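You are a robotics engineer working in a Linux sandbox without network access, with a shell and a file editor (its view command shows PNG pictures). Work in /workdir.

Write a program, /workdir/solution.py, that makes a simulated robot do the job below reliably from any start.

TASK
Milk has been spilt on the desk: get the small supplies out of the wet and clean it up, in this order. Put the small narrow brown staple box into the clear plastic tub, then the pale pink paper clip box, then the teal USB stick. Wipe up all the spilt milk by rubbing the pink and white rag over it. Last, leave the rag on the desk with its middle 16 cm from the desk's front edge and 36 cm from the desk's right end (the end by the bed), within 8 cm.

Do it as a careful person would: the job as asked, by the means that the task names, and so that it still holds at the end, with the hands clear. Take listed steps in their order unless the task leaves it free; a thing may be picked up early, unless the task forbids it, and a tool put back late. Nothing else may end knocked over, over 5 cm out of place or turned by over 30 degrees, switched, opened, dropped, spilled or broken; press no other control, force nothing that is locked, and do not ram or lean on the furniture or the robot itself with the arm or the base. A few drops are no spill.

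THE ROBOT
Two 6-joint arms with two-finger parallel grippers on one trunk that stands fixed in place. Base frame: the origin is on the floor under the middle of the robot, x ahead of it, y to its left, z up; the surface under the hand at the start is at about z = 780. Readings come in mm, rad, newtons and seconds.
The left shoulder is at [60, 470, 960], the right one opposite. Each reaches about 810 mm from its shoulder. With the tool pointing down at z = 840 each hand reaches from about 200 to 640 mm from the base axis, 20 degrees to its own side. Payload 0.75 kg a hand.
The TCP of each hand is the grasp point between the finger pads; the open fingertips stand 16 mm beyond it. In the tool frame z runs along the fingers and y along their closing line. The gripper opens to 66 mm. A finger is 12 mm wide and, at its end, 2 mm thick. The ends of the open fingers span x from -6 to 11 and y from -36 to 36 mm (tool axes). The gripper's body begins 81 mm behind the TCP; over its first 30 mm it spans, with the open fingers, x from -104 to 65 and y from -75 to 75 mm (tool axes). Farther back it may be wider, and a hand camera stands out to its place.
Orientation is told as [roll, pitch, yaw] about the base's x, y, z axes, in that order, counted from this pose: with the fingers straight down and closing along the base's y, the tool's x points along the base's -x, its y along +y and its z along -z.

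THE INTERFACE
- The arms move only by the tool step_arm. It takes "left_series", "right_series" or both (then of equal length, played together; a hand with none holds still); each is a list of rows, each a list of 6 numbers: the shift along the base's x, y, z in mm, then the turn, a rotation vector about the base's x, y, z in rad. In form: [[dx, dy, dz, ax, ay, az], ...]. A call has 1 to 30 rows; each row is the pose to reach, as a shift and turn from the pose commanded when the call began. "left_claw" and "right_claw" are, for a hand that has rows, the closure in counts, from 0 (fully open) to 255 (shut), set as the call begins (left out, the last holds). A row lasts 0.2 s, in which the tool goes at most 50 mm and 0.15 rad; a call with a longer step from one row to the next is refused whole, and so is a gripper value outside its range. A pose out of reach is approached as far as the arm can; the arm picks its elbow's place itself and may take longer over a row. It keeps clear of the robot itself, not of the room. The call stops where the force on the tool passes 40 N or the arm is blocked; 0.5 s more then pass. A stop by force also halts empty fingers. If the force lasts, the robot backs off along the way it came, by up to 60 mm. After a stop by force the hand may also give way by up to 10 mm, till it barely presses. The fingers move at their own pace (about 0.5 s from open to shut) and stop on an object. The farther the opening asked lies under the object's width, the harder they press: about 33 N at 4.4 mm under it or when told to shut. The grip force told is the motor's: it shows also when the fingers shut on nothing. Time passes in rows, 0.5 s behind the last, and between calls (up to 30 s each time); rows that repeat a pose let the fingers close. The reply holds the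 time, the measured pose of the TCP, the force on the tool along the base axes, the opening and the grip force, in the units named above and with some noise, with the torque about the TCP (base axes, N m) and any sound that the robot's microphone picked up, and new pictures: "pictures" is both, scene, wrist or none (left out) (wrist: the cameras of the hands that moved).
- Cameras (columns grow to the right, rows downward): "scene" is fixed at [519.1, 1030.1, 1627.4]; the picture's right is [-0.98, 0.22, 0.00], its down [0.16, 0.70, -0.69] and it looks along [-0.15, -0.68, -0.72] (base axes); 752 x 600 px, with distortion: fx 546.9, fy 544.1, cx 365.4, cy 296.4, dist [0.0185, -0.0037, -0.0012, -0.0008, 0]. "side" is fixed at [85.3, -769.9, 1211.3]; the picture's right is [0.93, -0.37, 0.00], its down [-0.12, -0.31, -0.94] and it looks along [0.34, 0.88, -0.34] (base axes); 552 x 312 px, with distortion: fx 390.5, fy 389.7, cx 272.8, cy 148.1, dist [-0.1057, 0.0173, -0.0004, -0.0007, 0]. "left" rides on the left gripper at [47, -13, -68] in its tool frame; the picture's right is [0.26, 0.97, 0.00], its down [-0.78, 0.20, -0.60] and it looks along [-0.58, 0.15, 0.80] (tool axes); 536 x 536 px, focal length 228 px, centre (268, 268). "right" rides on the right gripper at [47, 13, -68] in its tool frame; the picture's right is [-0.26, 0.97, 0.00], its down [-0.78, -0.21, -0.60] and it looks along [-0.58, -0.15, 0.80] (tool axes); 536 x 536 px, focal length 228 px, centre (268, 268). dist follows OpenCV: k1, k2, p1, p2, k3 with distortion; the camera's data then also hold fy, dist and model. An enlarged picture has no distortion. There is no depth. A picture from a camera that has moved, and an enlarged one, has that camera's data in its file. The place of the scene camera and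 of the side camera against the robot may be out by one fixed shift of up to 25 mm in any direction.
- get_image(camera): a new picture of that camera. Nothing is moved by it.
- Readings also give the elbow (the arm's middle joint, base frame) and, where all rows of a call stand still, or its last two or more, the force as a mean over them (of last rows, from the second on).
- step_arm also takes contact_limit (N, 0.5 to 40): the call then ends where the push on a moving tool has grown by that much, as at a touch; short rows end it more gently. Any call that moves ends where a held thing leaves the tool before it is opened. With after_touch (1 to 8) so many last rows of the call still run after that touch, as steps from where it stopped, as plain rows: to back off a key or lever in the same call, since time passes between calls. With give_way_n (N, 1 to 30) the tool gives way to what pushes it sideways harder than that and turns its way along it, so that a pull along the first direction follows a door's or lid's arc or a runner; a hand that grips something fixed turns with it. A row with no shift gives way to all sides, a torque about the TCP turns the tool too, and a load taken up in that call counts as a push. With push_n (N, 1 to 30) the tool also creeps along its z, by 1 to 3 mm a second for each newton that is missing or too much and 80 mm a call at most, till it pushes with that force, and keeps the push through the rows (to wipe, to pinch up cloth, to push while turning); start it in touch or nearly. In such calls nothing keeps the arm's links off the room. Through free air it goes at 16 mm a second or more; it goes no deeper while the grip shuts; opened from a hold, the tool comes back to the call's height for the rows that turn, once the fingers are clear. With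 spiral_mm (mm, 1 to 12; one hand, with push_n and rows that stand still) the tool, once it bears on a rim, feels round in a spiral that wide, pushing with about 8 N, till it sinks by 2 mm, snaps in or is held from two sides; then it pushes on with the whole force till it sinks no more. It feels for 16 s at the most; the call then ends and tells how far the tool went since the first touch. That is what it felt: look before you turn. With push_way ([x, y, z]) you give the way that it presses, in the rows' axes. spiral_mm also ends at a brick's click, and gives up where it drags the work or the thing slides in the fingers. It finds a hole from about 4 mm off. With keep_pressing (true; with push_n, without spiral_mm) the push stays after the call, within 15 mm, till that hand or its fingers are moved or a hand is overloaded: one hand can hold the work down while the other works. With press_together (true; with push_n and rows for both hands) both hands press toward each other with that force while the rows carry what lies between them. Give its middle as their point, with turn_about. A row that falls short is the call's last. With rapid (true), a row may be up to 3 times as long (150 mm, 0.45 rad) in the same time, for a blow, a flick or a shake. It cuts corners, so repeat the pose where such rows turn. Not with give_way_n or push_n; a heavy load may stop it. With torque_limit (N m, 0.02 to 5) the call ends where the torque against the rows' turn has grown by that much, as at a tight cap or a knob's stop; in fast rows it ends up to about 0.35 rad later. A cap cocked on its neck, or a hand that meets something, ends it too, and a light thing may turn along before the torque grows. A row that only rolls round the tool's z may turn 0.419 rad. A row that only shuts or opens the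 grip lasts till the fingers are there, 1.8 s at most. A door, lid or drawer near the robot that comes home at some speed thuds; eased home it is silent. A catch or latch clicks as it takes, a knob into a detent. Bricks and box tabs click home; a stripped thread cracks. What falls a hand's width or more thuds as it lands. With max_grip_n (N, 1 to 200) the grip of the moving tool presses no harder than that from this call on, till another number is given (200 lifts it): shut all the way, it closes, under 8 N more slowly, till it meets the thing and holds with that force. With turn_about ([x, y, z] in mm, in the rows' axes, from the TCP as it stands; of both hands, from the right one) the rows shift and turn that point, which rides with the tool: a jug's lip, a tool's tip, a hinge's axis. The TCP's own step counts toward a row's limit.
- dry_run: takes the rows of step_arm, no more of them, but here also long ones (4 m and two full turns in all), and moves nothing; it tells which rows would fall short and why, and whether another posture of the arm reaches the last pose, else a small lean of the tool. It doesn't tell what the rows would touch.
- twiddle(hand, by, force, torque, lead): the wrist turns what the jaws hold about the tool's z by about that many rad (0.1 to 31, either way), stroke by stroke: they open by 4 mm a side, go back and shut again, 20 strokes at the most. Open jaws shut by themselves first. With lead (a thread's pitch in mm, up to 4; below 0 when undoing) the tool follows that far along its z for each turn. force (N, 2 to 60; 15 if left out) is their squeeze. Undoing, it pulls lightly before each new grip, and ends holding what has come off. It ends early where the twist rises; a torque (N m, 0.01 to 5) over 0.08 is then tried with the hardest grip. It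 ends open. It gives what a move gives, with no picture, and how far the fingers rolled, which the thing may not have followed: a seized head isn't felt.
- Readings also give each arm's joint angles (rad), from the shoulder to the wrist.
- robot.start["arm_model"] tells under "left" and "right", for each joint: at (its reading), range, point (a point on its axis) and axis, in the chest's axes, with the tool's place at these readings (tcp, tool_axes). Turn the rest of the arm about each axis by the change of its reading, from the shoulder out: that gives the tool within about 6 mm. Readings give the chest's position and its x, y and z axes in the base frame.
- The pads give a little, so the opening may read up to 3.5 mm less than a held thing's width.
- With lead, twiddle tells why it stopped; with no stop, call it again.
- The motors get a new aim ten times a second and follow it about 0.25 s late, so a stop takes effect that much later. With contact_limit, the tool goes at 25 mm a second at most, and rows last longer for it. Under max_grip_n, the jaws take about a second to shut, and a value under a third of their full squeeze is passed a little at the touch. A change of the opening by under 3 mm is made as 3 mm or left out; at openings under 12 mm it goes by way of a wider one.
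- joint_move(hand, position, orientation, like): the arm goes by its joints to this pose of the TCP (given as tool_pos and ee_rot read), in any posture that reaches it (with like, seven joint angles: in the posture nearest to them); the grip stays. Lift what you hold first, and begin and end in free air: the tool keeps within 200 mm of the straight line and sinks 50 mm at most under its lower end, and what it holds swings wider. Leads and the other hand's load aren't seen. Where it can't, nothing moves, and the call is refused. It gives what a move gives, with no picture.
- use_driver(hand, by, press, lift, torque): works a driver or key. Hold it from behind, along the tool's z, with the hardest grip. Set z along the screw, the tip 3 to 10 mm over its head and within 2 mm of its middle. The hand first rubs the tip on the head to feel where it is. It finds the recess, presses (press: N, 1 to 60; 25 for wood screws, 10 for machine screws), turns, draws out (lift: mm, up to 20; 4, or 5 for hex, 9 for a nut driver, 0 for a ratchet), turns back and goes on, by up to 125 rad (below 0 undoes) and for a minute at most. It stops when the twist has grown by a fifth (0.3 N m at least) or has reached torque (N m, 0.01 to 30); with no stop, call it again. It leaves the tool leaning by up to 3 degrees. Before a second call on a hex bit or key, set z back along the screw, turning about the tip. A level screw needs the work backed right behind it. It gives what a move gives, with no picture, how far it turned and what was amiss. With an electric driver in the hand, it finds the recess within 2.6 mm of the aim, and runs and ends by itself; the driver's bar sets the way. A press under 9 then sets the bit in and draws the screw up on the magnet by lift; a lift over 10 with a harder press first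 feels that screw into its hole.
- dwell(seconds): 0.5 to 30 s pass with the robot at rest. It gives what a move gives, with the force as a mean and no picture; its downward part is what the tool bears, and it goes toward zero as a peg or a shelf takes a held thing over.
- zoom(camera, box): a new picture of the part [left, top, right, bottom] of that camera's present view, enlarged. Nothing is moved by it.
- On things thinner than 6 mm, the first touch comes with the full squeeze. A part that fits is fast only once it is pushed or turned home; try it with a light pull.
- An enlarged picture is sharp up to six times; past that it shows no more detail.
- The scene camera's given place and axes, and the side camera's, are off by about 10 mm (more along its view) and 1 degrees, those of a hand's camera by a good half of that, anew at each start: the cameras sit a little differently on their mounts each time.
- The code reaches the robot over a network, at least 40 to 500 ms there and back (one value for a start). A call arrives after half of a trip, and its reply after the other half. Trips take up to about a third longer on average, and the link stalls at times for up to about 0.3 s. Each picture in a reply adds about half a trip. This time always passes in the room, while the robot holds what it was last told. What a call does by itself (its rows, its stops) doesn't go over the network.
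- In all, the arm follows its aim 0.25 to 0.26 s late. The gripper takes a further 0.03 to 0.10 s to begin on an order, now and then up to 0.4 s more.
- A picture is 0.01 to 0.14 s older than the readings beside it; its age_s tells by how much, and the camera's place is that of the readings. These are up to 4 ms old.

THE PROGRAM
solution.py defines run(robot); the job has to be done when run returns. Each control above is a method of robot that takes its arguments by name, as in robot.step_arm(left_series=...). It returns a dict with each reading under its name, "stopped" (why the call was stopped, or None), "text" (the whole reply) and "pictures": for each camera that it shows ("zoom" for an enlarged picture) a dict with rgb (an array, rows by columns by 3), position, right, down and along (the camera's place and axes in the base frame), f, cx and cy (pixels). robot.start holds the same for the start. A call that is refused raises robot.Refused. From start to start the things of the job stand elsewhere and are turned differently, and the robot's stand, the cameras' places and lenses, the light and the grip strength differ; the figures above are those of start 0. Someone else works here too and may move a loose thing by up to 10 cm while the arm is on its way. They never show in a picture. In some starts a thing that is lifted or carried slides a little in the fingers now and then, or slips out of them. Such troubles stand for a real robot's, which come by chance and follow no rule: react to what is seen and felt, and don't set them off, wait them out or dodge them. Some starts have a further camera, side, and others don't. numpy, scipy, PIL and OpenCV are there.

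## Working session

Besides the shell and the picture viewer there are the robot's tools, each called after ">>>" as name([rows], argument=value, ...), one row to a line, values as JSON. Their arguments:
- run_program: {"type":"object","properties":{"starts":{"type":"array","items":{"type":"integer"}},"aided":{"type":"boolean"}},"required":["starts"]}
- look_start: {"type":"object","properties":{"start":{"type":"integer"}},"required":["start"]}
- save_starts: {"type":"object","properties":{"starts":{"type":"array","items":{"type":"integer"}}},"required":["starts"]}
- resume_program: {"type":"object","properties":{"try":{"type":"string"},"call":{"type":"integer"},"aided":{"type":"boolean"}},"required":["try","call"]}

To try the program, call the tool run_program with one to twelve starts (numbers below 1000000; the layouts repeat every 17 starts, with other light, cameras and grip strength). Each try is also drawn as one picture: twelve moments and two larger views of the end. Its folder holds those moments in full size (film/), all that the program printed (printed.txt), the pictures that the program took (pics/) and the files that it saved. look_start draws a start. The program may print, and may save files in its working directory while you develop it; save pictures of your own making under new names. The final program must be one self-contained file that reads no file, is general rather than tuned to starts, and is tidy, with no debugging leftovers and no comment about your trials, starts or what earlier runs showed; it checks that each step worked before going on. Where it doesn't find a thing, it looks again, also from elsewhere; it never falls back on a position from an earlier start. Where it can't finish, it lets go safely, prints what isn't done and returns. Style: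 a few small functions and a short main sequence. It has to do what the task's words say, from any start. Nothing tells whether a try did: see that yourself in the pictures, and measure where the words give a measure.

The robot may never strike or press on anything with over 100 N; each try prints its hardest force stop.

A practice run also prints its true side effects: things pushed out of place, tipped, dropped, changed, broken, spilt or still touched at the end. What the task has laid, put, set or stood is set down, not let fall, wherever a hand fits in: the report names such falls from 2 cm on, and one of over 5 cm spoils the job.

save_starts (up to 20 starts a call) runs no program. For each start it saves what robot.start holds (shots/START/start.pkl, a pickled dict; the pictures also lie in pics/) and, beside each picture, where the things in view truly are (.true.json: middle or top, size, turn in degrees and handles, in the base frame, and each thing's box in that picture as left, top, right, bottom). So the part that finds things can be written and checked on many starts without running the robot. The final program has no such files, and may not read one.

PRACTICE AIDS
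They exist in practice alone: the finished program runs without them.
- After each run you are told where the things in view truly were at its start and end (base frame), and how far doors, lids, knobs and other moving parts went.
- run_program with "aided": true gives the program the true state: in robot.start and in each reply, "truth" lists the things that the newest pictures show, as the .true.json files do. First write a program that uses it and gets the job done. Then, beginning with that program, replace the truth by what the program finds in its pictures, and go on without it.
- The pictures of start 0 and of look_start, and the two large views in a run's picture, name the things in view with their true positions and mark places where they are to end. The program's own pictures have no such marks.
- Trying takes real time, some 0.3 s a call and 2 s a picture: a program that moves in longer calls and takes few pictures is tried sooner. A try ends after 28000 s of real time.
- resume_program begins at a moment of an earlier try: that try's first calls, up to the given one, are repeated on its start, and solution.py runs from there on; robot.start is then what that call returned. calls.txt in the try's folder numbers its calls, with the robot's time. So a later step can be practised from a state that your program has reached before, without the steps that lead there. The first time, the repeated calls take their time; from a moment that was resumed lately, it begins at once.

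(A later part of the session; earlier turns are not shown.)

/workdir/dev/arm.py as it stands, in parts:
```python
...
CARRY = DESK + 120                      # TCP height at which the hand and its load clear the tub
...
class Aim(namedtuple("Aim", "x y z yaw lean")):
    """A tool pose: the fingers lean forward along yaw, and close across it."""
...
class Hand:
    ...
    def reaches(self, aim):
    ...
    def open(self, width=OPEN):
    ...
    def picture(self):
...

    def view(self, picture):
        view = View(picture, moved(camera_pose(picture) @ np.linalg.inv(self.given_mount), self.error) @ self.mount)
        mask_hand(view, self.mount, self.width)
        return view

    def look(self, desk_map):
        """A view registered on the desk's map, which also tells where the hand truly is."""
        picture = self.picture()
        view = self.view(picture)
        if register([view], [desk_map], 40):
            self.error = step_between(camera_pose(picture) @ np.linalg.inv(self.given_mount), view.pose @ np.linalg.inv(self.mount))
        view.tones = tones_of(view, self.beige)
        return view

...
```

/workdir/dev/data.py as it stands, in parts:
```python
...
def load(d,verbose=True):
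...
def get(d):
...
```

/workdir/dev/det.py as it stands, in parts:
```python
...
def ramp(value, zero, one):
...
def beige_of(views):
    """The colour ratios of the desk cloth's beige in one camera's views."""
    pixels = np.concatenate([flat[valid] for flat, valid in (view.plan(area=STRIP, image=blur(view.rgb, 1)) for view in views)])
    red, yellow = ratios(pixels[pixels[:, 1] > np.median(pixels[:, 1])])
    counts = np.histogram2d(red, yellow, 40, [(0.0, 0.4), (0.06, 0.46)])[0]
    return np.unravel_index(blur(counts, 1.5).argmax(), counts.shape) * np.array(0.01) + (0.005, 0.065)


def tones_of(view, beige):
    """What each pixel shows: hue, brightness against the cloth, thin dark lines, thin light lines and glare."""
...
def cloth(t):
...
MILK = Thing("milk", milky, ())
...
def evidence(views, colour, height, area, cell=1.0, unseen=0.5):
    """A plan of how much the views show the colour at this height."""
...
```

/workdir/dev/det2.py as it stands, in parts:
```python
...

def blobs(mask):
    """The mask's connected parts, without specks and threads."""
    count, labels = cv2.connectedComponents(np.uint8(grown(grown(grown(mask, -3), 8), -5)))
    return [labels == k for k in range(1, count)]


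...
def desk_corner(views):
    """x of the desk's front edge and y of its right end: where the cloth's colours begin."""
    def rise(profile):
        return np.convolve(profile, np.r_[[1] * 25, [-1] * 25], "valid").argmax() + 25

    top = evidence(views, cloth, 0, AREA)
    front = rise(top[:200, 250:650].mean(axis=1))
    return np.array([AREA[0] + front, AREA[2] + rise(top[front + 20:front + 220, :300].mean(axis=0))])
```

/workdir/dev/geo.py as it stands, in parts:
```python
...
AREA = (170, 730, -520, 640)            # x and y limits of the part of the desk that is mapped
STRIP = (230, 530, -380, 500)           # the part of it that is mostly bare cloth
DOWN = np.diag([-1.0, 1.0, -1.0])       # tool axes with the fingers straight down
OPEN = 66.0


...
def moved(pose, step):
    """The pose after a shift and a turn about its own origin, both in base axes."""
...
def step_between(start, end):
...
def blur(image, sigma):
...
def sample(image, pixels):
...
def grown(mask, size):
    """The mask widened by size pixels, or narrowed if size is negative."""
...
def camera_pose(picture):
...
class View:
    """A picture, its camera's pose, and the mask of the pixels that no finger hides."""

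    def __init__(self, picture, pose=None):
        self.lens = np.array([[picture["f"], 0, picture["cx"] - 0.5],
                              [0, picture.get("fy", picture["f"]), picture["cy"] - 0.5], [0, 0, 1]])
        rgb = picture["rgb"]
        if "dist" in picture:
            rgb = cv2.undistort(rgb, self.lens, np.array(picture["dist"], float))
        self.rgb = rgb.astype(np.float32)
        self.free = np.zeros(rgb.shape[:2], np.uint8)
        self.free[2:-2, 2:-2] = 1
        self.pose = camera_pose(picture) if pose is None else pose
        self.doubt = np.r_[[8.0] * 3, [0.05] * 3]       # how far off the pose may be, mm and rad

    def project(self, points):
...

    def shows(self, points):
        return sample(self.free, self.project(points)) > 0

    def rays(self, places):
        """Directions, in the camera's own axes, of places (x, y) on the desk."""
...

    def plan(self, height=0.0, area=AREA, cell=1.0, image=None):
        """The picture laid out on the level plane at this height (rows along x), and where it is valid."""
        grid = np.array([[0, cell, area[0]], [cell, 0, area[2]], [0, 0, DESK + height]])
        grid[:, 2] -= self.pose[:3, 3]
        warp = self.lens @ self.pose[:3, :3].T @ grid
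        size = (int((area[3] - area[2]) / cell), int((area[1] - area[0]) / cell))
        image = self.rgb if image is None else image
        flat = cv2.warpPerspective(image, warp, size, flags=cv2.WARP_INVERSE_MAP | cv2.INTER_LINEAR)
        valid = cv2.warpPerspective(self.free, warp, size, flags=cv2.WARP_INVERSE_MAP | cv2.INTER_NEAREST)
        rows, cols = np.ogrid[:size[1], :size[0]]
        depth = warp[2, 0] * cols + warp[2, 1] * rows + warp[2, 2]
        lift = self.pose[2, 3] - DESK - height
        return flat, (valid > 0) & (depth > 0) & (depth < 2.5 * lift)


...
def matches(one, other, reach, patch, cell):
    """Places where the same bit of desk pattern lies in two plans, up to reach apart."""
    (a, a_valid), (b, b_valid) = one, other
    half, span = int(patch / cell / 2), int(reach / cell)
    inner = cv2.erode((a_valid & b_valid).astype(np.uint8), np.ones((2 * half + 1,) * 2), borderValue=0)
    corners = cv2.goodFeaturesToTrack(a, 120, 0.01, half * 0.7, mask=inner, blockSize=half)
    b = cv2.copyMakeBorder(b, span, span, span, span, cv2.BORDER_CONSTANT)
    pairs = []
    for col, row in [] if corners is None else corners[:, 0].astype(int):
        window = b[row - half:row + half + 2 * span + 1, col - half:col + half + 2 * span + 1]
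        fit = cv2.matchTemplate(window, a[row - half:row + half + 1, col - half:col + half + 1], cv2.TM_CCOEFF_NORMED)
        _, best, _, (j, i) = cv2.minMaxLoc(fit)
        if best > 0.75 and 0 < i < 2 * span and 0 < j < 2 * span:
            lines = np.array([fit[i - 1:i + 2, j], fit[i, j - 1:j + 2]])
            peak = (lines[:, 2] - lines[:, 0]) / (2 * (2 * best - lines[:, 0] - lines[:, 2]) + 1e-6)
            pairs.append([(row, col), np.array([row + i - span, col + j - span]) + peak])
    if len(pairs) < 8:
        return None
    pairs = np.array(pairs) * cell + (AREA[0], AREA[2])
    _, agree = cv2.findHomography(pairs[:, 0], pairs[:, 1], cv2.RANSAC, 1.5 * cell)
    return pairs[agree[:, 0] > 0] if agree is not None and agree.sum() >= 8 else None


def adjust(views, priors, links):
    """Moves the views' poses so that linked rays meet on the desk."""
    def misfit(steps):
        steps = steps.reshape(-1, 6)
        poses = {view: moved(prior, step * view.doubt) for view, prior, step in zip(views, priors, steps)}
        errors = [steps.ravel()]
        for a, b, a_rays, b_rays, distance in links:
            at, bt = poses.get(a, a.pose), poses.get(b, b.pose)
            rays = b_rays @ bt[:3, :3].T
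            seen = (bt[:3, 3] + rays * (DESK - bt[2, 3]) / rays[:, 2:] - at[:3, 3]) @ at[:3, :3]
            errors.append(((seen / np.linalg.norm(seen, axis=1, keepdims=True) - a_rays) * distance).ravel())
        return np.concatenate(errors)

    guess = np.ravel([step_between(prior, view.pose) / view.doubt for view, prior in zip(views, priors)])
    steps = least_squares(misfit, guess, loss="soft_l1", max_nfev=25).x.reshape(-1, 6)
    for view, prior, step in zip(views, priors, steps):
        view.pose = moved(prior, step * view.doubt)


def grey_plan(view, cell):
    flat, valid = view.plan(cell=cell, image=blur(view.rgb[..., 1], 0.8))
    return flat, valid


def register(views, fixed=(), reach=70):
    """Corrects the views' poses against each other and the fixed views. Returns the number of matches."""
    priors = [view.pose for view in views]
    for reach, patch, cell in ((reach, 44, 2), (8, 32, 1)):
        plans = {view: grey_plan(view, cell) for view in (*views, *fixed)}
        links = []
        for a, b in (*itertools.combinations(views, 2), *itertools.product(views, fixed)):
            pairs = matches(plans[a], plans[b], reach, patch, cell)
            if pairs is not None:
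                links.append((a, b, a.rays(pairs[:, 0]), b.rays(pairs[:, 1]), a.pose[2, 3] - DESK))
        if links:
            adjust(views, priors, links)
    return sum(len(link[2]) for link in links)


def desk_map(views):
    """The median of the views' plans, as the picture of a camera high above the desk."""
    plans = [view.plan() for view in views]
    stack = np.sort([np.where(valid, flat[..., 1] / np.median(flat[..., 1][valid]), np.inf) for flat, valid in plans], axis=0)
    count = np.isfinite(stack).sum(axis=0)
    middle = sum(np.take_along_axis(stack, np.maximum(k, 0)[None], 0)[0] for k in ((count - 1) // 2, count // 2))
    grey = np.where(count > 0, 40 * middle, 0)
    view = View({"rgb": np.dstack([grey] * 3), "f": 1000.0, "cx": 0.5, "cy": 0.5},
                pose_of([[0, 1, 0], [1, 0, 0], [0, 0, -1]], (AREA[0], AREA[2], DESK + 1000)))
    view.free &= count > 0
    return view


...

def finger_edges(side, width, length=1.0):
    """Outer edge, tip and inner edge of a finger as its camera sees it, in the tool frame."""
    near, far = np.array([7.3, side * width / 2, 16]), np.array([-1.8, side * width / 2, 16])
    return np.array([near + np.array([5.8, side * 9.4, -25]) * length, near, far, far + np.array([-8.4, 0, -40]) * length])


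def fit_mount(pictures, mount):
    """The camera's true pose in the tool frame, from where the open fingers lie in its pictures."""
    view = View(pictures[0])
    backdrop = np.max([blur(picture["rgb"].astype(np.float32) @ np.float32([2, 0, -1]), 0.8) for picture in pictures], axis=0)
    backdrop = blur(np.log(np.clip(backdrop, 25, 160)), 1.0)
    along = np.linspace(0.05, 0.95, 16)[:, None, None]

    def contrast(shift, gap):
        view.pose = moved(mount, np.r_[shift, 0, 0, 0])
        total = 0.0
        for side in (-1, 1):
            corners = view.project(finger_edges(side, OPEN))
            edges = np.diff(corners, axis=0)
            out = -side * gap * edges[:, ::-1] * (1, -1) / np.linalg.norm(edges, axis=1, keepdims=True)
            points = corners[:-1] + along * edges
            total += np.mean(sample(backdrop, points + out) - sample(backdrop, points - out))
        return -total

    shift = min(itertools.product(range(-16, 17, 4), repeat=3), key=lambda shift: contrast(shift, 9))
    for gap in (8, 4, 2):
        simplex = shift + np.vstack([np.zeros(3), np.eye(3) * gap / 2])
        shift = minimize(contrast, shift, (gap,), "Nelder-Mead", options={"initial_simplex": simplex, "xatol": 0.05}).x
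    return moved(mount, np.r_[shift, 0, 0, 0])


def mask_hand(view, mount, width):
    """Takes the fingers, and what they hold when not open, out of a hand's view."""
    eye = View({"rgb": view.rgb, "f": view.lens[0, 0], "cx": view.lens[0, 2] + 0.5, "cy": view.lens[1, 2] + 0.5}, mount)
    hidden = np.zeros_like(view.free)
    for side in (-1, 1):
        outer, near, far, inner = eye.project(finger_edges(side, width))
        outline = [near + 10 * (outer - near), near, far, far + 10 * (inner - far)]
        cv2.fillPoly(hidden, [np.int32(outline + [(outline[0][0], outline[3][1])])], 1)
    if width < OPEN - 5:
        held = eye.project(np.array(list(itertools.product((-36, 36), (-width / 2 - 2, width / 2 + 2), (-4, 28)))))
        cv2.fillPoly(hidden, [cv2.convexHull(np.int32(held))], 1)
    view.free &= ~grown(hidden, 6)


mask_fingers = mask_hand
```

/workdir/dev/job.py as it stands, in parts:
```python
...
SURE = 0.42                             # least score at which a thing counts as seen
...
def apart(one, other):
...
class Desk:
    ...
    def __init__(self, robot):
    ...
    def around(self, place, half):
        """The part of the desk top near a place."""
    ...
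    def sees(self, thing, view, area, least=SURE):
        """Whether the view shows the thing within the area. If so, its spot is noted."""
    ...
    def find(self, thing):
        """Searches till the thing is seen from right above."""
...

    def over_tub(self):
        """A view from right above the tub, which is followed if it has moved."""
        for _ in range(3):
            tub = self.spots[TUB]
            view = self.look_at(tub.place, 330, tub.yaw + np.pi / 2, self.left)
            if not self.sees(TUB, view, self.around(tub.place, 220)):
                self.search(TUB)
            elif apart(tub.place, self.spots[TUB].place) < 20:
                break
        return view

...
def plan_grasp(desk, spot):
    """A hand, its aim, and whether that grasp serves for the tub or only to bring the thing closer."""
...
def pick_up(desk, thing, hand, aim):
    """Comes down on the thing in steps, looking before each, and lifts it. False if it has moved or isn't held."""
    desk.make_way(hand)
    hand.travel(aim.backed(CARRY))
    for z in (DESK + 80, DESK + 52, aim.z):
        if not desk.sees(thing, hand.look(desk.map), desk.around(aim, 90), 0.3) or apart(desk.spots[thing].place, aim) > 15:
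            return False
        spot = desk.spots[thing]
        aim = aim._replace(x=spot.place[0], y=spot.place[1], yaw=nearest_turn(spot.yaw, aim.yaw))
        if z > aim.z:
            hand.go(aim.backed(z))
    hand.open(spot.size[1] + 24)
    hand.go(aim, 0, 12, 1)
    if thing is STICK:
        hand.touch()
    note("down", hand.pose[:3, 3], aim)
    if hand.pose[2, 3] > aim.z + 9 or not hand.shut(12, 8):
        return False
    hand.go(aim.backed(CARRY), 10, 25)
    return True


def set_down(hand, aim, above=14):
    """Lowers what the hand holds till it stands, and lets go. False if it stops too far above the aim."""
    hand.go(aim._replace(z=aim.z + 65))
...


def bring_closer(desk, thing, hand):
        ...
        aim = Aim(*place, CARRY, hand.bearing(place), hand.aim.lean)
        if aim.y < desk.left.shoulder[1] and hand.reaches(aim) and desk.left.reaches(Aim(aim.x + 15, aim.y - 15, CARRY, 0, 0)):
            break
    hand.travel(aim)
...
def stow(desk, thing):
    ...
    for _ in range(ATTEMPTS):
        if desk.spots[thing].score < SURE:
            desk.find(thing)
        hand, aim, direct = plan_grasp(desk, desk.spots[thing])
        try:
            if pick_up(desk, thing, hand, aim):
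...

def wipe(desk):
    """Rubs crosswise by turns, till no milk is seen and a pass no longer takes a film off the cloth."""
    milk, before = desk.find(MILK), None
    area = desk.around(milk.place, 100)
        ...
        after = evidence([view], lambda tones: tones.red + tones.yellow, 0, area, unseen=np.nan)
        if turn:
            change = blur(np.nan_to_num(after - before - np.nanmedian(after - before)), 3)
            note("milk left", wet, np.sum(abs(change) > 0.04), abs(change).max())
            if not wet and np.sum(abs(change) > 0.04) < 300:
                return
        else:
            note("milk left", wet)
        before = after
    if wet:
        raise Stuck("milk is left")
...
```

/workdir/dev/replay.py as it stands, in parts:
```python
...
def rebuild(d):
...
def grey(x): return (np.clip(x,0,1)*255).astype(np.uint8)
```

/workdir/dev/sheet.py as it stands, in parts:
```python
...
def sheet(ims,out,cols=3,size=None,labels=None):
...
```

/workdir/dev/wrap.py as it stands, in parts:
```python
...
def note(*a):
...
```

View /workdir/runs/016_start208/film.png

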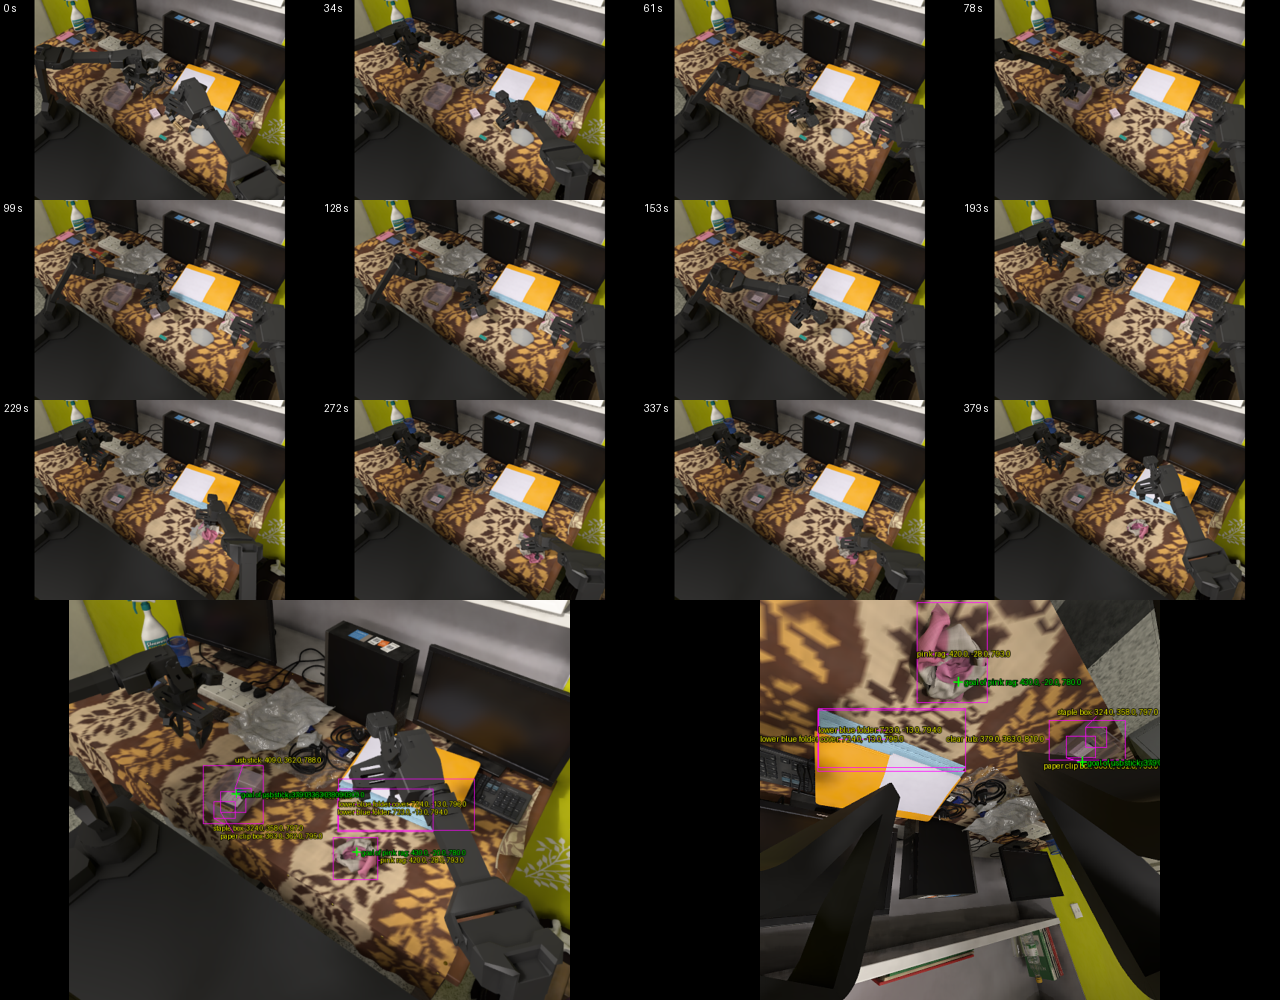

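```bash
cd /workdir/dev; cat > resid2.py <<'E'
from replay import *
ims=[];lb=[]
for d in sys.argv[1:]:
    desk,V=rebuild('/workdir/runs/'+d); m=desk.spots[MILK].place; a=tuple(np.int32([m[0]-140,m[0]+140,m[1]-140,m[1]+140]))
    N=[int(l.split()[0][1:]) for l in open(f'/workdir/runs/{d}/notes.txt') if 'milk left' in l or 'sees milk' in l]
    P=[V[i].plan(0,a,1.0) for i in N]
    row=[P[0][0][...,::-1].clip(0,255).astype(np.uint8)];l=[d]
    for i,(f,ok) in list(zip(N,P))[1:-1]:
        g,ok2=P[-1]; ok=ok&ok2
        r=np.log(blur(f[...,2],2)+4)-np.log(blur(g[...,2],2)+4); r-=np.median(r[ok]); row.append(np.dstack([grey(0.5+r*3*ok)]*3)); l.append(f'{i} minus last')
    while len(row)<4: row.append(row[0]*0); l.append('')
    ims+=row[:4]+[(P[-1][0][...,::-1]*1.3).clip(0,255).astype(np.uint8)]; lb+=l[:4]+['last']
sheet(ims,'/workdir/view/a.png',5,(280,280),lb)
E
python3 resid2.py 016_start208 016_start212 016_start206
```

```text
(no output)
```

View /workdir/view/a.png

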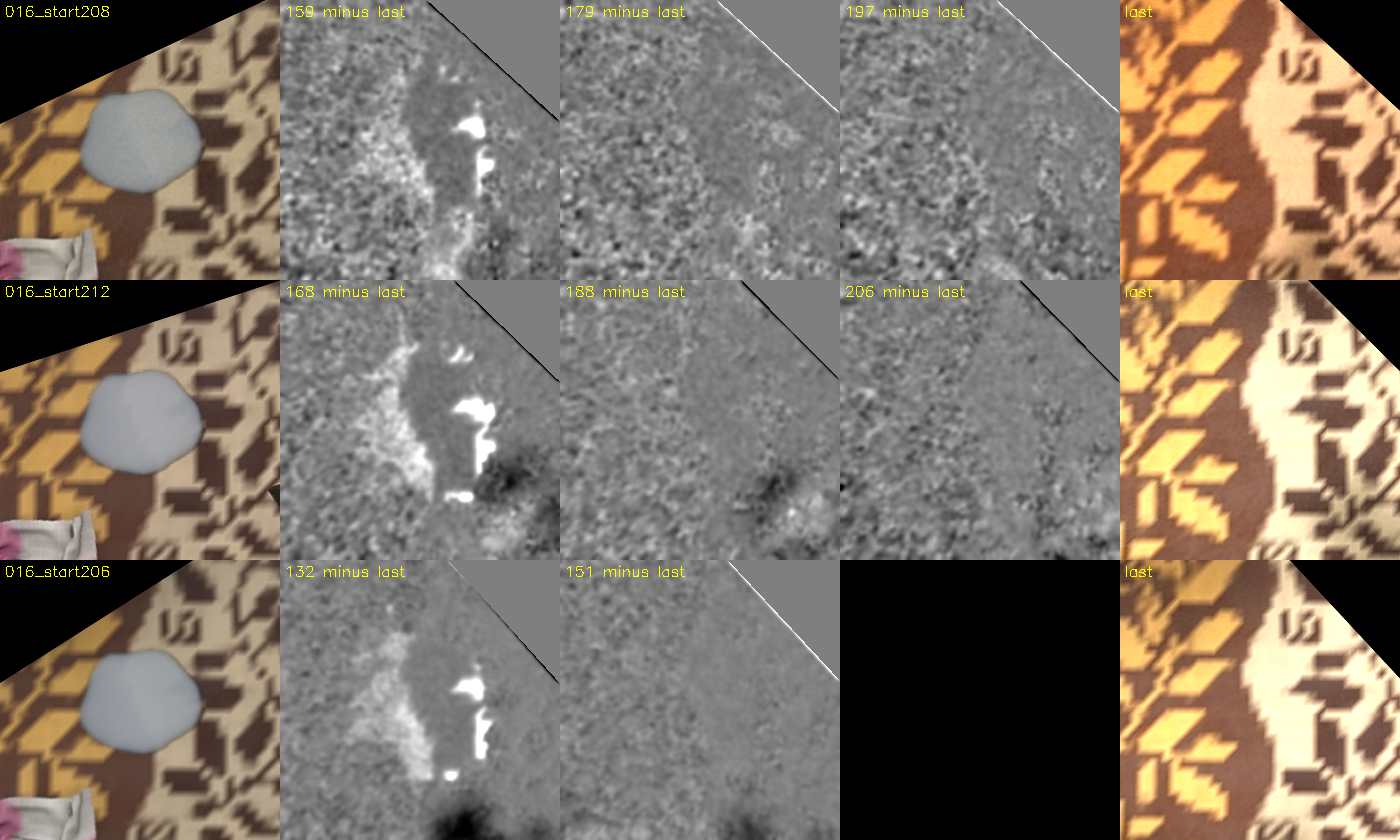

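```bash
cd /workdir/dev; python3 - <<'E'
import pickle,glob,collections
c=collections.Counter()
for f in glob.glob('/workdir/shots/*/start.pkl'):
    s=pickle.load(open(f,'rb'))
    for k in('left','right'): c[tuple(sorted(s['pictures'][k])),s['pictures'][k]['rgb'].shape]+=1
print(c)
E
python3 - <<'E'
s=open('/workdir/dev/job.py').read()
s=s.replace('''    def over_tub(self):''','''    def known(self, thing):
        """The spot where the thing was last seen; it is searched for if it hasn't been seen clearly."""
        return self.spots[thing] if self.spots[thing].score > SURE else self.find(thing)

    def over_tub(self):''')
s=s.replace('''        if desk.spots[thing].score < SURE:
            desk.find(thing)
        hand, aim, direct = plan_grasp(desk, desk.spots[thing])
''','''        hand, aim, direct = plan_grasp(desk, desk.known(thing))
''')
s=s.replace("milk, before = desk.find(MILK), None","milk, before = desk.known(MILK), None")
open('/workdir/dev/job.py','w').write(s)
E
cd /workdir; for r in runs/01[56]*; do grep -h "spots" $r/notes.txt | sed 's/.*(160, 110, 60) \([0-9.]*\)) S([^)]*) /tub \1 milk /'; grep -h "sees milk" $r/notes.txt; done
```

```text
Counter({(('age_s', 'along', 'cx', 'cy', 'down', 'f', 'position', 'rgb', 'right'), (536, 536, 3)): 194})
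tub 0.58 milk S([399.4 -147.7] 0.00 [111.0 121.0] 1) [226.0 -377.0]
#134 sees milk S([399.6 -148.7] 0.00 [115.0 124.0] 1)
tub 0.62 milk S([447.9 -98.5] 0.00 [111.0 121.0] 1) [263.0 -327.0]
#126 sees milk S([447.3 -100.3] 0.00 [115.0 125.0] 1)
tub 0.67 milk S([398.7 -148.8] 0.00 [99.0 115.0] 1) [225.0 -375.0]
#103 sees milk S([399.3 -150.3] 0.00 [98.0 117.0] 1)
tub 0.62 milk S([399.5 -155.6] 0.00 [113.0 122.0] 1) [224.0 -384.0]
#134 sees milk S([399.8 -156.4] 0.00 [116.0 124.0] 1)
tub 0.77 milk S([399.6 -147.4] 0.00 [99.0 115.0] 1) [226.0 -378.0]
#104 sees milk S([399.9 -149.0] 0.00 [99.0 118.0] 1)
tub 0.68 milk S([451.1 -152.3] 0.00 [100.0 115.0] 1) [264.0 -379.0]
#131 sees milk S([451.5 -153.6] 0.00 [98.0 118.0] 1)
tub 0.74 milk S([399.0 -99.7] 0.00 [99.0 114.0] 1) [225.0 -358.0]
#104 sees milk S([399.5 -101.4] 0.00 [97.0 117.0] 1)
tub 0.77 milk S([452.0 -201.2] 0.00 [99.0 115.0] 1) [265.0 -428.0]
#140 sees milk S([452.3 -202.3] 0.00 [99.0 118.0] 1)
```

```bash
cd /workdir/dev; python3 cache.py; cat > t34.py <<'E'
from t17 import *
ims=[];lab=[]
for f in sorted(glob.glob('/workdir/view/cache/01[4-9]*.pkl')):
    D=pickle.load(open(f,'rb')); V=D['survey']
    for v in V: v.rgb=v.rgb.astype(np.float32); v.tones=tones_of(v,v.beige)
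    t=D['truth']['pink rag']['centre']; true=np.array([t[0]-349,t[1]-113])
    c=desk_corner(V); print(f[20:-4],c,(c-true))
    if any(k in f for k in sys.argv[1:]):
        a=(170,570,-520,-120)
        rgb=np.dstack([evidence(V,lambda t,k=k:0,0,a) for k in range(0)] or [np.nanmedian([np.where(ok,p[...,k],np.nan) for p,ok in (v.plan(0,a) for v in V[4:])],axis=0) for k in (2,1,0)])
        e=np.dstack([grey(evidence(V,cloth,0,a))]*3); im=np.nan_to_num(rgb*1.3).clip(0,255).astype(np.uint8)
        for x in (im,e):
            cv2.line(x,(int(true[1]+520),0),(int(true[1]+520),30),(0,255,0),1); cv2.line(x,(int(c[1]+520),0),(int(c[1]+520),30),(0,0,255),1)
        ims+=[im,e]; lab+=[f[20:-4],'']
sheet(ims,'/workdir/view/a.png',4,(380,380),lab)
E
python3 t34.py start211 start212 15_start14 start206 2>/dev/null
```

```text
016_start206 23
016_start208 32
016_start211 23
016_start212 29
014_start0 [ 225 -428] [5. 2.]
014_start14 [ 263 -327] [-7.  3.]
015_start1 [ 226 -377] [6. 3.]
015_start14 [ 263 -327] [-7.  3.]
015_start3 [ 225 -375] [5. 5.]
015_start5 [ 224 -384] [ 4. -4.]
016_start206 [ 226 -378] [6. 2.]
016_start208 [ 264 -379] [-6.  1.]
016_start211 [ 225 -358] [  5. -28.]
016_start212 [ 265 -428] [-5.  2.]
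```

View /workdir/view/a.png

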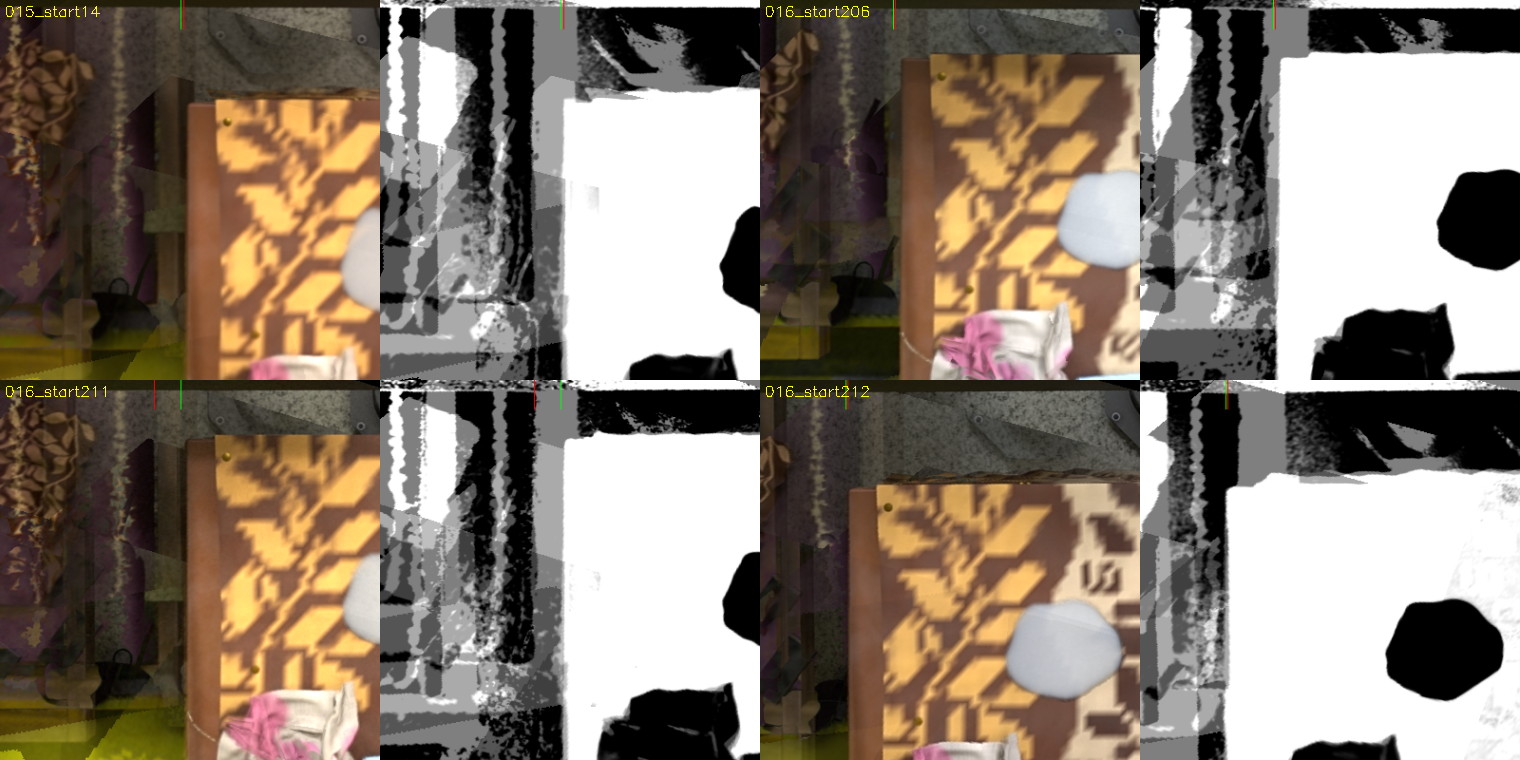

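```bash
cd /workdir/dev; cat > t35.py <<'E'
from t17 import *
def prof(top):
    def rise(profile):
        c=np.convolve(profile, np.r_[[1] * 25, [-1] * 25], "valid")/25; k=c.argmax(); d=c.copy(); d[max(k-22,0):k+23]=-1
        return k+25,c[k],d.max()
    f=rise(top[:200, 250:650].mean(axis=1)); r=rise(top[f[0] + 20:f[0] + 220, :300].mean(axis=0))
    return np.array([AREA[0]+f[0],AREA[2]+r[0]]),np.round([f[1],f[2],r[1],r[2]],2)
for f in sorted(glob.glob('/workdir/view/cache/01[3-9]*.pkl')):
    D=pickle.load(open(f,'rb')); V=D['survey']
    for v in V: v.rgb=v.rgb.astype(np.float32); v.tones=tones_of(v,v.beige)
    t=D['truth']['pink rag']['centre']; true=np.array([t[0]-349,t[1]-113])
    e=evidence(V,cloth,0,AREA); e2=evidence(V,lambda t:cloth(t)*ramp(t.light,0.2,0.35),0,AREA)
    print(f[20:-4],*['%s %s |'%((lambda c,m:(c-true,m))(*prof(x))) for x in (e,e**4,e2)])
E
python3 t35.py
```

```text
013_start1 [6. 3.] [0.76 0.11 0.83 0.17] | [7. 5.] [0.83 0.12 0.94 0.21] | [7. 7.] [0.87 0.11 0.87 0.21] |
013_start10 [5. 5.] [0.78 0.1  0.61 0.03] | [6. 5.] [0.85 0.09 0.89 0.09] | [6. 6.] [0.84 0.11 0.79 0.17] |
013_start14 [-7.  4.] [0.74 0.11 0.46 0.4 ] | [-5.  5.] [0.89 0.12 0.85 0.17] | [-5.  7.] [0.86 0.12 0.9  0.2 ] |
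013_start6 [5. 2.] [0.77 0.11 0.83 0.08] | [6. 3.] [0.82 0.12 0.97 0.08] | [8. 4.] [0.88 0.11 0.9  0.16] |
014_start0 [5. 2.] [0.79 0.17 0.62 0.03] | [7. 2.] [0.86 0.18 0.89 0.07] | [7. 3.] [0.86 0.17 0.77 0.19] |
014_start14 [-7.  3.] [0.74 0.11 0.46 0.39] | [-5.  4.] [0.89 0.12 0.86 0.17] | [-5.  6.] [0.86 0.12 0.9  0.2 ] |
015_start1 [6. 3.] [0.76 0.11 0.83 0.17] | [7. 5.] [0.83 0.12 0.94 0.21] | [7. 7.] [0.86 0.11 0.87 0.2 ] |
015_start14 [-7.  3.] [0.74 0.11 0.46 0.4 ] | [-5.  4.] [0.9  0.12 0.86 0.17] | [-5.  6.] [0.86 0.12 0.9  0.2 ] |
015_start3 [5. 5.] [0.89 0.06 0.74 0.09] | [6. 7.] [0.91 0.06 0.94 0.1 ] | [8. 8.] [0.87 0.1  0.83 0.16] |
015_start5 [ 4. -4.] [0.81 0.09 0.83 0.12] | [ 5. -3.] [0.83 0.09 0.97 0.15] | [ 6. -2.] [0.92 0.09 0.89 0.17] |
016_start206 [6. 2.] [0.76 0.14 0.65 0.1 ] | [6. 7.] [0.81 0.18 0.91 0.14] | [7. 8.] [0.81 0.16 0.85 0.2 ] |
016_start208 [-6.  1.] [0.76 0.12 0.83 0.11] | [-4.  2.] [0.9  0.12 0.95 0.11] | [-4.  3.] [0.79 0.16 0.94 0.15] |
016_start211 [  5. -28.] [0.74 0.11 0.47 0.42] | [7. 3.] [0.78 0.12 0.84 0.24] | [7. 6.] [0.92 0.11 0.9  0.21] |
016_start212 [-5.  2.] [0.75 0.18 0.64 0.05] | [-3.  3.] [0.81 0.16 0.88 0.08] | [-3.  3.] [0.78 0.18 0.86 0.13] |
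```

```bash
cd /workdir/dev; python3 - <<'E'
def sub(f,*pairs):
    s=open(f).read()
    for a,b in pairs:
        assert s.count(a)==1,(f,a,s.count(a))
        s=s.replace(a,b)
    open(f,'w').write(s)
sub('det2.py',('''    """x of the desk's front edge and y of its right end: where the cloth's colours begin."""''',
 '''    """x of the desk's front edge and y of its right end: where all views begin to show the cloth's colours."""'''),
 ("top = evidence(views, cloth, 0, AREA)\n","top = evidence(views, cloth, 0, AREA) ** 4\n"),
 ("def blobs(mask):","\ndef blobs(mask):"))
sub('geo.py',('''    def __init__(self, picture, pose=None):
        self.lens = np.array([[picture["f"], 0, picture["cx"] - 0.5],
                              [0, picture.get("fy", picture["f"]), picture["cy"] - 0.5], [0, 0, 1]])
        rgb = picture["rgb"]
        if "dist" in picture:
            rgb = cv2.undistort(rgb, self.lens, np.array(picture["dist"], float))
        self.rgb = rgb.astype(np.float32)
        self.free = np.zeros(rgb.shape[:2], np.uint8)
        self.free[2:-2, 2:-2] = 1
        self.pose = camera_pose(picture) if pose is None else pose
        self.doubt = np.r_[[8.0] * 3, [0.05] * 3]       # how far off the pose may be, mm and rad
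''','''    def __init__(self, picture, pose):
        self.lens = np.array([[picture["f"], 0, picture["cx"] - 0.5],
                              [0, picture["f"], picture["cy"] - 0.5], [0, 0, 1]])
        self.rgb, self.pose, self.tones = picture["rgb"].astype(np.float32), pose, None
        self.free = np.zeros(self.rgb.shape[:2], np.uint8)
        self.free[2:-2, 2:-2] = 1
'''),
('''    def shows(self, points):
        return sample(self.free, self.project(points)) > 0

''',''),
('''OPEN = 66.0
''','''OPEN = 66.0                             # the fingers' widest opening
DOUBT = np.repeat([8.0, 0.05], 3)       # how far a camera may be from where it is read, in mm and rad
'''),
("moved(prior, step * view.doubt) for view","moved(prior, step * DOUBT) for view"),
("/ view.doubt for","/ DOUBT for"),
("view.pose = moved(prior, step * view.doubt)","view.pose = moved(prior, step * DOUBT)"),
('''def grey_plan(view, cell):
    flat, valid = view.plan(cell=cell, image=blur(view.rgb[..., 1], 0.8))
    return flat, valid


''',''),
("{view: grey_plan(view, cell) for view","{view: view.plan(cell=cell, image=blur(view.rgb[..., 1], 0.8)) for view"),
('''        fit = cv2.matchTemplate(window, a[row - half:row + half + 1, col - half:col + half + 1], cv2.TM_CCOEFF_NORMED)
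''','''        bit = a[row - half:row + half + 1, col - half:col + half + 1]
        fit = cv2.matchTemplate(window, bit, cv2.TM_CCOEFF_NORMED)
'''),
('''    stack = np.sort([np.where(valid, flat[..., 1] / np.median(flat[..., 1][valid]), np.inf) for flat, valid in plans], axis=0)
''','''    stack = np.sort([np.where(valid, flat / np.median(flat[valid]), np.inf) for flat, valid in plans], axis=0)
'''),
("plans = [view.plan() for view in views]","plans = [view.plan(image=view.rgb[..., 1]) for view in views]"),
('''    return np.array([near + np.array([5.8, side * 9.4, -25]) * length, near, far, far + np.array([-8.4, 0, -40]) * length])
''','''    return np.array([near + (5.8, side * 9.4, -25), near, far, far + (-8.4, 0, -40)])
'''),
("def finger_edges(side, width, length=1.0):","def finger_edges(side, width):"),
('''    view = View(pictures[0])
    backdrop = np.max([blur(picture["rgb"].astype(np.float32) @ np.float32([2, 0, -1]), 0.8) for picture in pictures], axis=0)
''','''    view = View(pictures[0], mount)
    backdrop = np.max([blur(picture["rgb"] @ np.float32([2, 0, -1]), 0.8) for picture in pictures], axis=0)
'''),
('''def mask_hand(view, mount, width):
    """Takes the fingers, and what they hold when not open, out of a hand's view."""
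    eye = View({"rgb": view.rgb, "f": view.lens[0, 0], "cx": view.lens[0, 2] + 0.5, "cy": view.lens[1, 2] + 0.5}, mount)
    hidden = np.zeros_like(view.free)
''','''def hidden_by_hand(picture, mount, width):
    """The pixels of a hand's picture that its fingers cover, or what they hold when not open."""
    eye = View(picture, mount)
    hidden = np.zeros_like(eye.free)
'''),
('''    view.free &= ~grown(hidden, 6)


mask_fingers = mask_hand''','''    return grown(hidden, 6)'''),
('''    def plan(self, height=0.0, area=AREA, cell=1.0, image=None):
        """The picture laid out on the level plane at this height (rows along x), and where it is valid."""''','''    def plan(self, height=0.0, area=AREA, cell=1.0, image=None):
        """The picture laid out on the level plane this high over the desk (rows along x), and where it is valid."""'''),
)
sub('arm.py',('''        view = View(picture, moved(camera_pose(picture) @ np.linalg.inv(self.given_mount), self.error) @ self.mount)
        mask_hand(view, self.mount, self.width)
        return view
''','''        view = View(picture, moved(self.read_with(picture), self.error) @ self.mount)
        view.free &= ~hidden_by_hand(picture, self.mount, self.width)
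        return view
'''),
('''    def view(self, picture):''','''    def read_with(self, picture):
        """The tool's pose as it was read when the picture was taken."""
        return camera_pose(picture) @ np.linalg.inv(self.given_mount)

    def view(self, picture):'''),
("step_between(camera_pose(picture) @ np.linalg.inv(self.given_mount), view.pose","step_between(self.read_with(picture), view.pose"),
("def look(self, desk_map):","def look(self, ground):"),("[view], [desk_map], 40","[view], [ground], 40"))
sub('det.py',('''    pixels = np.concatenate([flat[valid] for flat, valid in (view.plan(area=STRIP, image=blur(view.rgb, 1)) for view in views)])
''','''    plans = [view.plan(area=STRIP, image=blur(view.rgb, 1)) for view in views]
    pixels = np.concatenate([flat[valid] for flat, valid in plans])
'''))
sub('job.py',('''        if turn:
            change = blur(np.nan_to_num(after - before - np.nanmedian(after - before)), 3)
            note("milk left", wet, np.sum(abs(change) > 0.04), abs(change).max())
            if not wet and np.sum(abs(change) > 0.04) < 300:
                return
        else:
            note("milk left", wet)
        before = after
''','''        note("milk left", wet, turn and changed(before, after))
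        if turn and not wet and changed(before, after) < 300:
            return
        before = after
'''),
('''def wipe(desk):''','''def changed(before, after):
    """Over how many square millimetres the hue differs between two plans."""
    change = after - before
    return np.sum(abs(blur(np.nan_to_num(change - np.nanmedian(change)), 3)) > 0.04)


def wipe(desk):'''))
open('replay.py','a').write('View.shows=lambda s,p:sample(s.free,s.project(p))>0\n')
E
cat > build.py <<'E'
import re,sys
parts=['geo','det','det2','arm','job']
src='\n\n\n'.join(re.sub(r'^from (geo|det|det2|arm) import \*\n','',open(f'/workdir/dev/{p}.py').read(),flags=re.M).strip() for p in parts)+'\n'
src=open('/workdir/dev/head.txt').read()+src
if sys.argv[1]=='final': src=re.sub(r'^ *note\(.*\n','',src,flags=re.M)
else: src+='\nMODE=%r\nHELP=%r\n'%(sys.argv[1],len(sys.argv)>2)+open('/workdir/dev/wrap.py').read()
open('/workdir/solution.py','w').write(src)
E
cat > head.txt <<'E'
"""Puts the small supplies into the tub, wipes up the milk with the rag, and leaves the rag in its place.

The hands' cameras do all the looking. Their first views make a map of the desk cloth's pattern, and every
later view is registered on that map, which also tells where the soft arm has truly brought the hand.
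"""
E
cd /workdir; python3 dev/build.py final; awk 'length>120{print FILENAME": "FNR": "length}' solution.py; python3 -m pyflakes solution.py 2>&1 | head; python3 -c "import solution"; grep -n "note\|mask_fingers" solution.py; grep -n "mask_fingers\|mask_hand\|View(" dev/shots.py dev/ev.py dev/data.py; wc -l solution.py
```

```text
solution.py: 742: 124
solution.py: 778: 127
python3.13: No module named pyflakes
661:        """Whether the view shows the thing within the area. If so, its spot is noted."""
dev/data.py:16:            v=View(o['pictures'][h],tool(o,h)@M[h]); mask_fingers(v,M[h],66); v.hand=h; v.read=tool(o,h); v.truth=o['truth']; V.append(v)
dev/data.py:18:        v=View(o['pictures']['zoom']); v.doubt=np.r_[[15.]*3,[.02]*3]; v.hand='scene'; v.read=v.pose; v.truth=o['truth']; V.append(v)
dev/data.py:26:                v=View(o['pictures'][h],tool(o,h)@M[h]); mask_fingers(v,M[h],66); v.hand=h; v.read=tool(o,h); v.truth=o['truth']
953 solution.py
```

```bash
cd /workdir/dev; python3 - <<'E'
def sub(f,*pairs):
    s=open(f).read()
    for a,b in pairs:
        assert s.count(a)==1,(f,a,s.count(a))
        s=s.replace(a,b)
    open(f,'w').write(s)
sub('job.py',('''        if not desk.sees(thing, hand.look(desk.map), desk.around(aim, 90), 0.3) or apart(desk.spots[thing].place, aim) > 15:
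            return False
        spot = desk.spots[thing]
''','''        seen = desk.sees(thing, hand.look(desk.map), desk.around(aim, 90), 0.3)
        spot = desk.spots[thing]
        if not seen or apart(spot.place, aim) > 15:
            return False
'''),
('''        if aim.y < desk.left.shoulder[1] and hand.reaches(aim) and desk.left.reaches(Aim(aim.x + 15, aim.y - 15, CARRY, 0, 0)):
''','''        upright = Aim(aim.x + 15, aim.y - 15, CARRY, 0, 0)
        if aim.y < desk.left.shoulder[1] and hand.reaches(aim) and desk.left.reaches(upright):
'''),
("def set_down(hand, aim, above=14):","def set_down(hand, aim, above=35):"))
E
sed -n 1,30p shots.py; cd /workdir; python3 dev/build.py all
```

```text
from replay import *
import glob,json
def all_shots():
    for n in sorted(int(os.path.basename(d)) for d in glob.glob('/workdir/shots/*')):
        s=pickle.load(open(f'/workdir/shots/{n}/start.pkl','rb'))
        class R: start=s
        for side in('left','right'):
            h=Hand(R,side); v=h.view(s['pictures'][side]); v.free&=~grown(v.free==0,14); v.free[2:40,2:-2]=1
            v.truth={t['name']:t for t in json.load(open(f'/workdir/shots/{n}/pics/000_{side}.true.json'))['things']}
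            v.beige=beige_of([v]); v.tones=tones_of(v,v.beige); v.name=f'{n}{side[0]}'
            yield v
```

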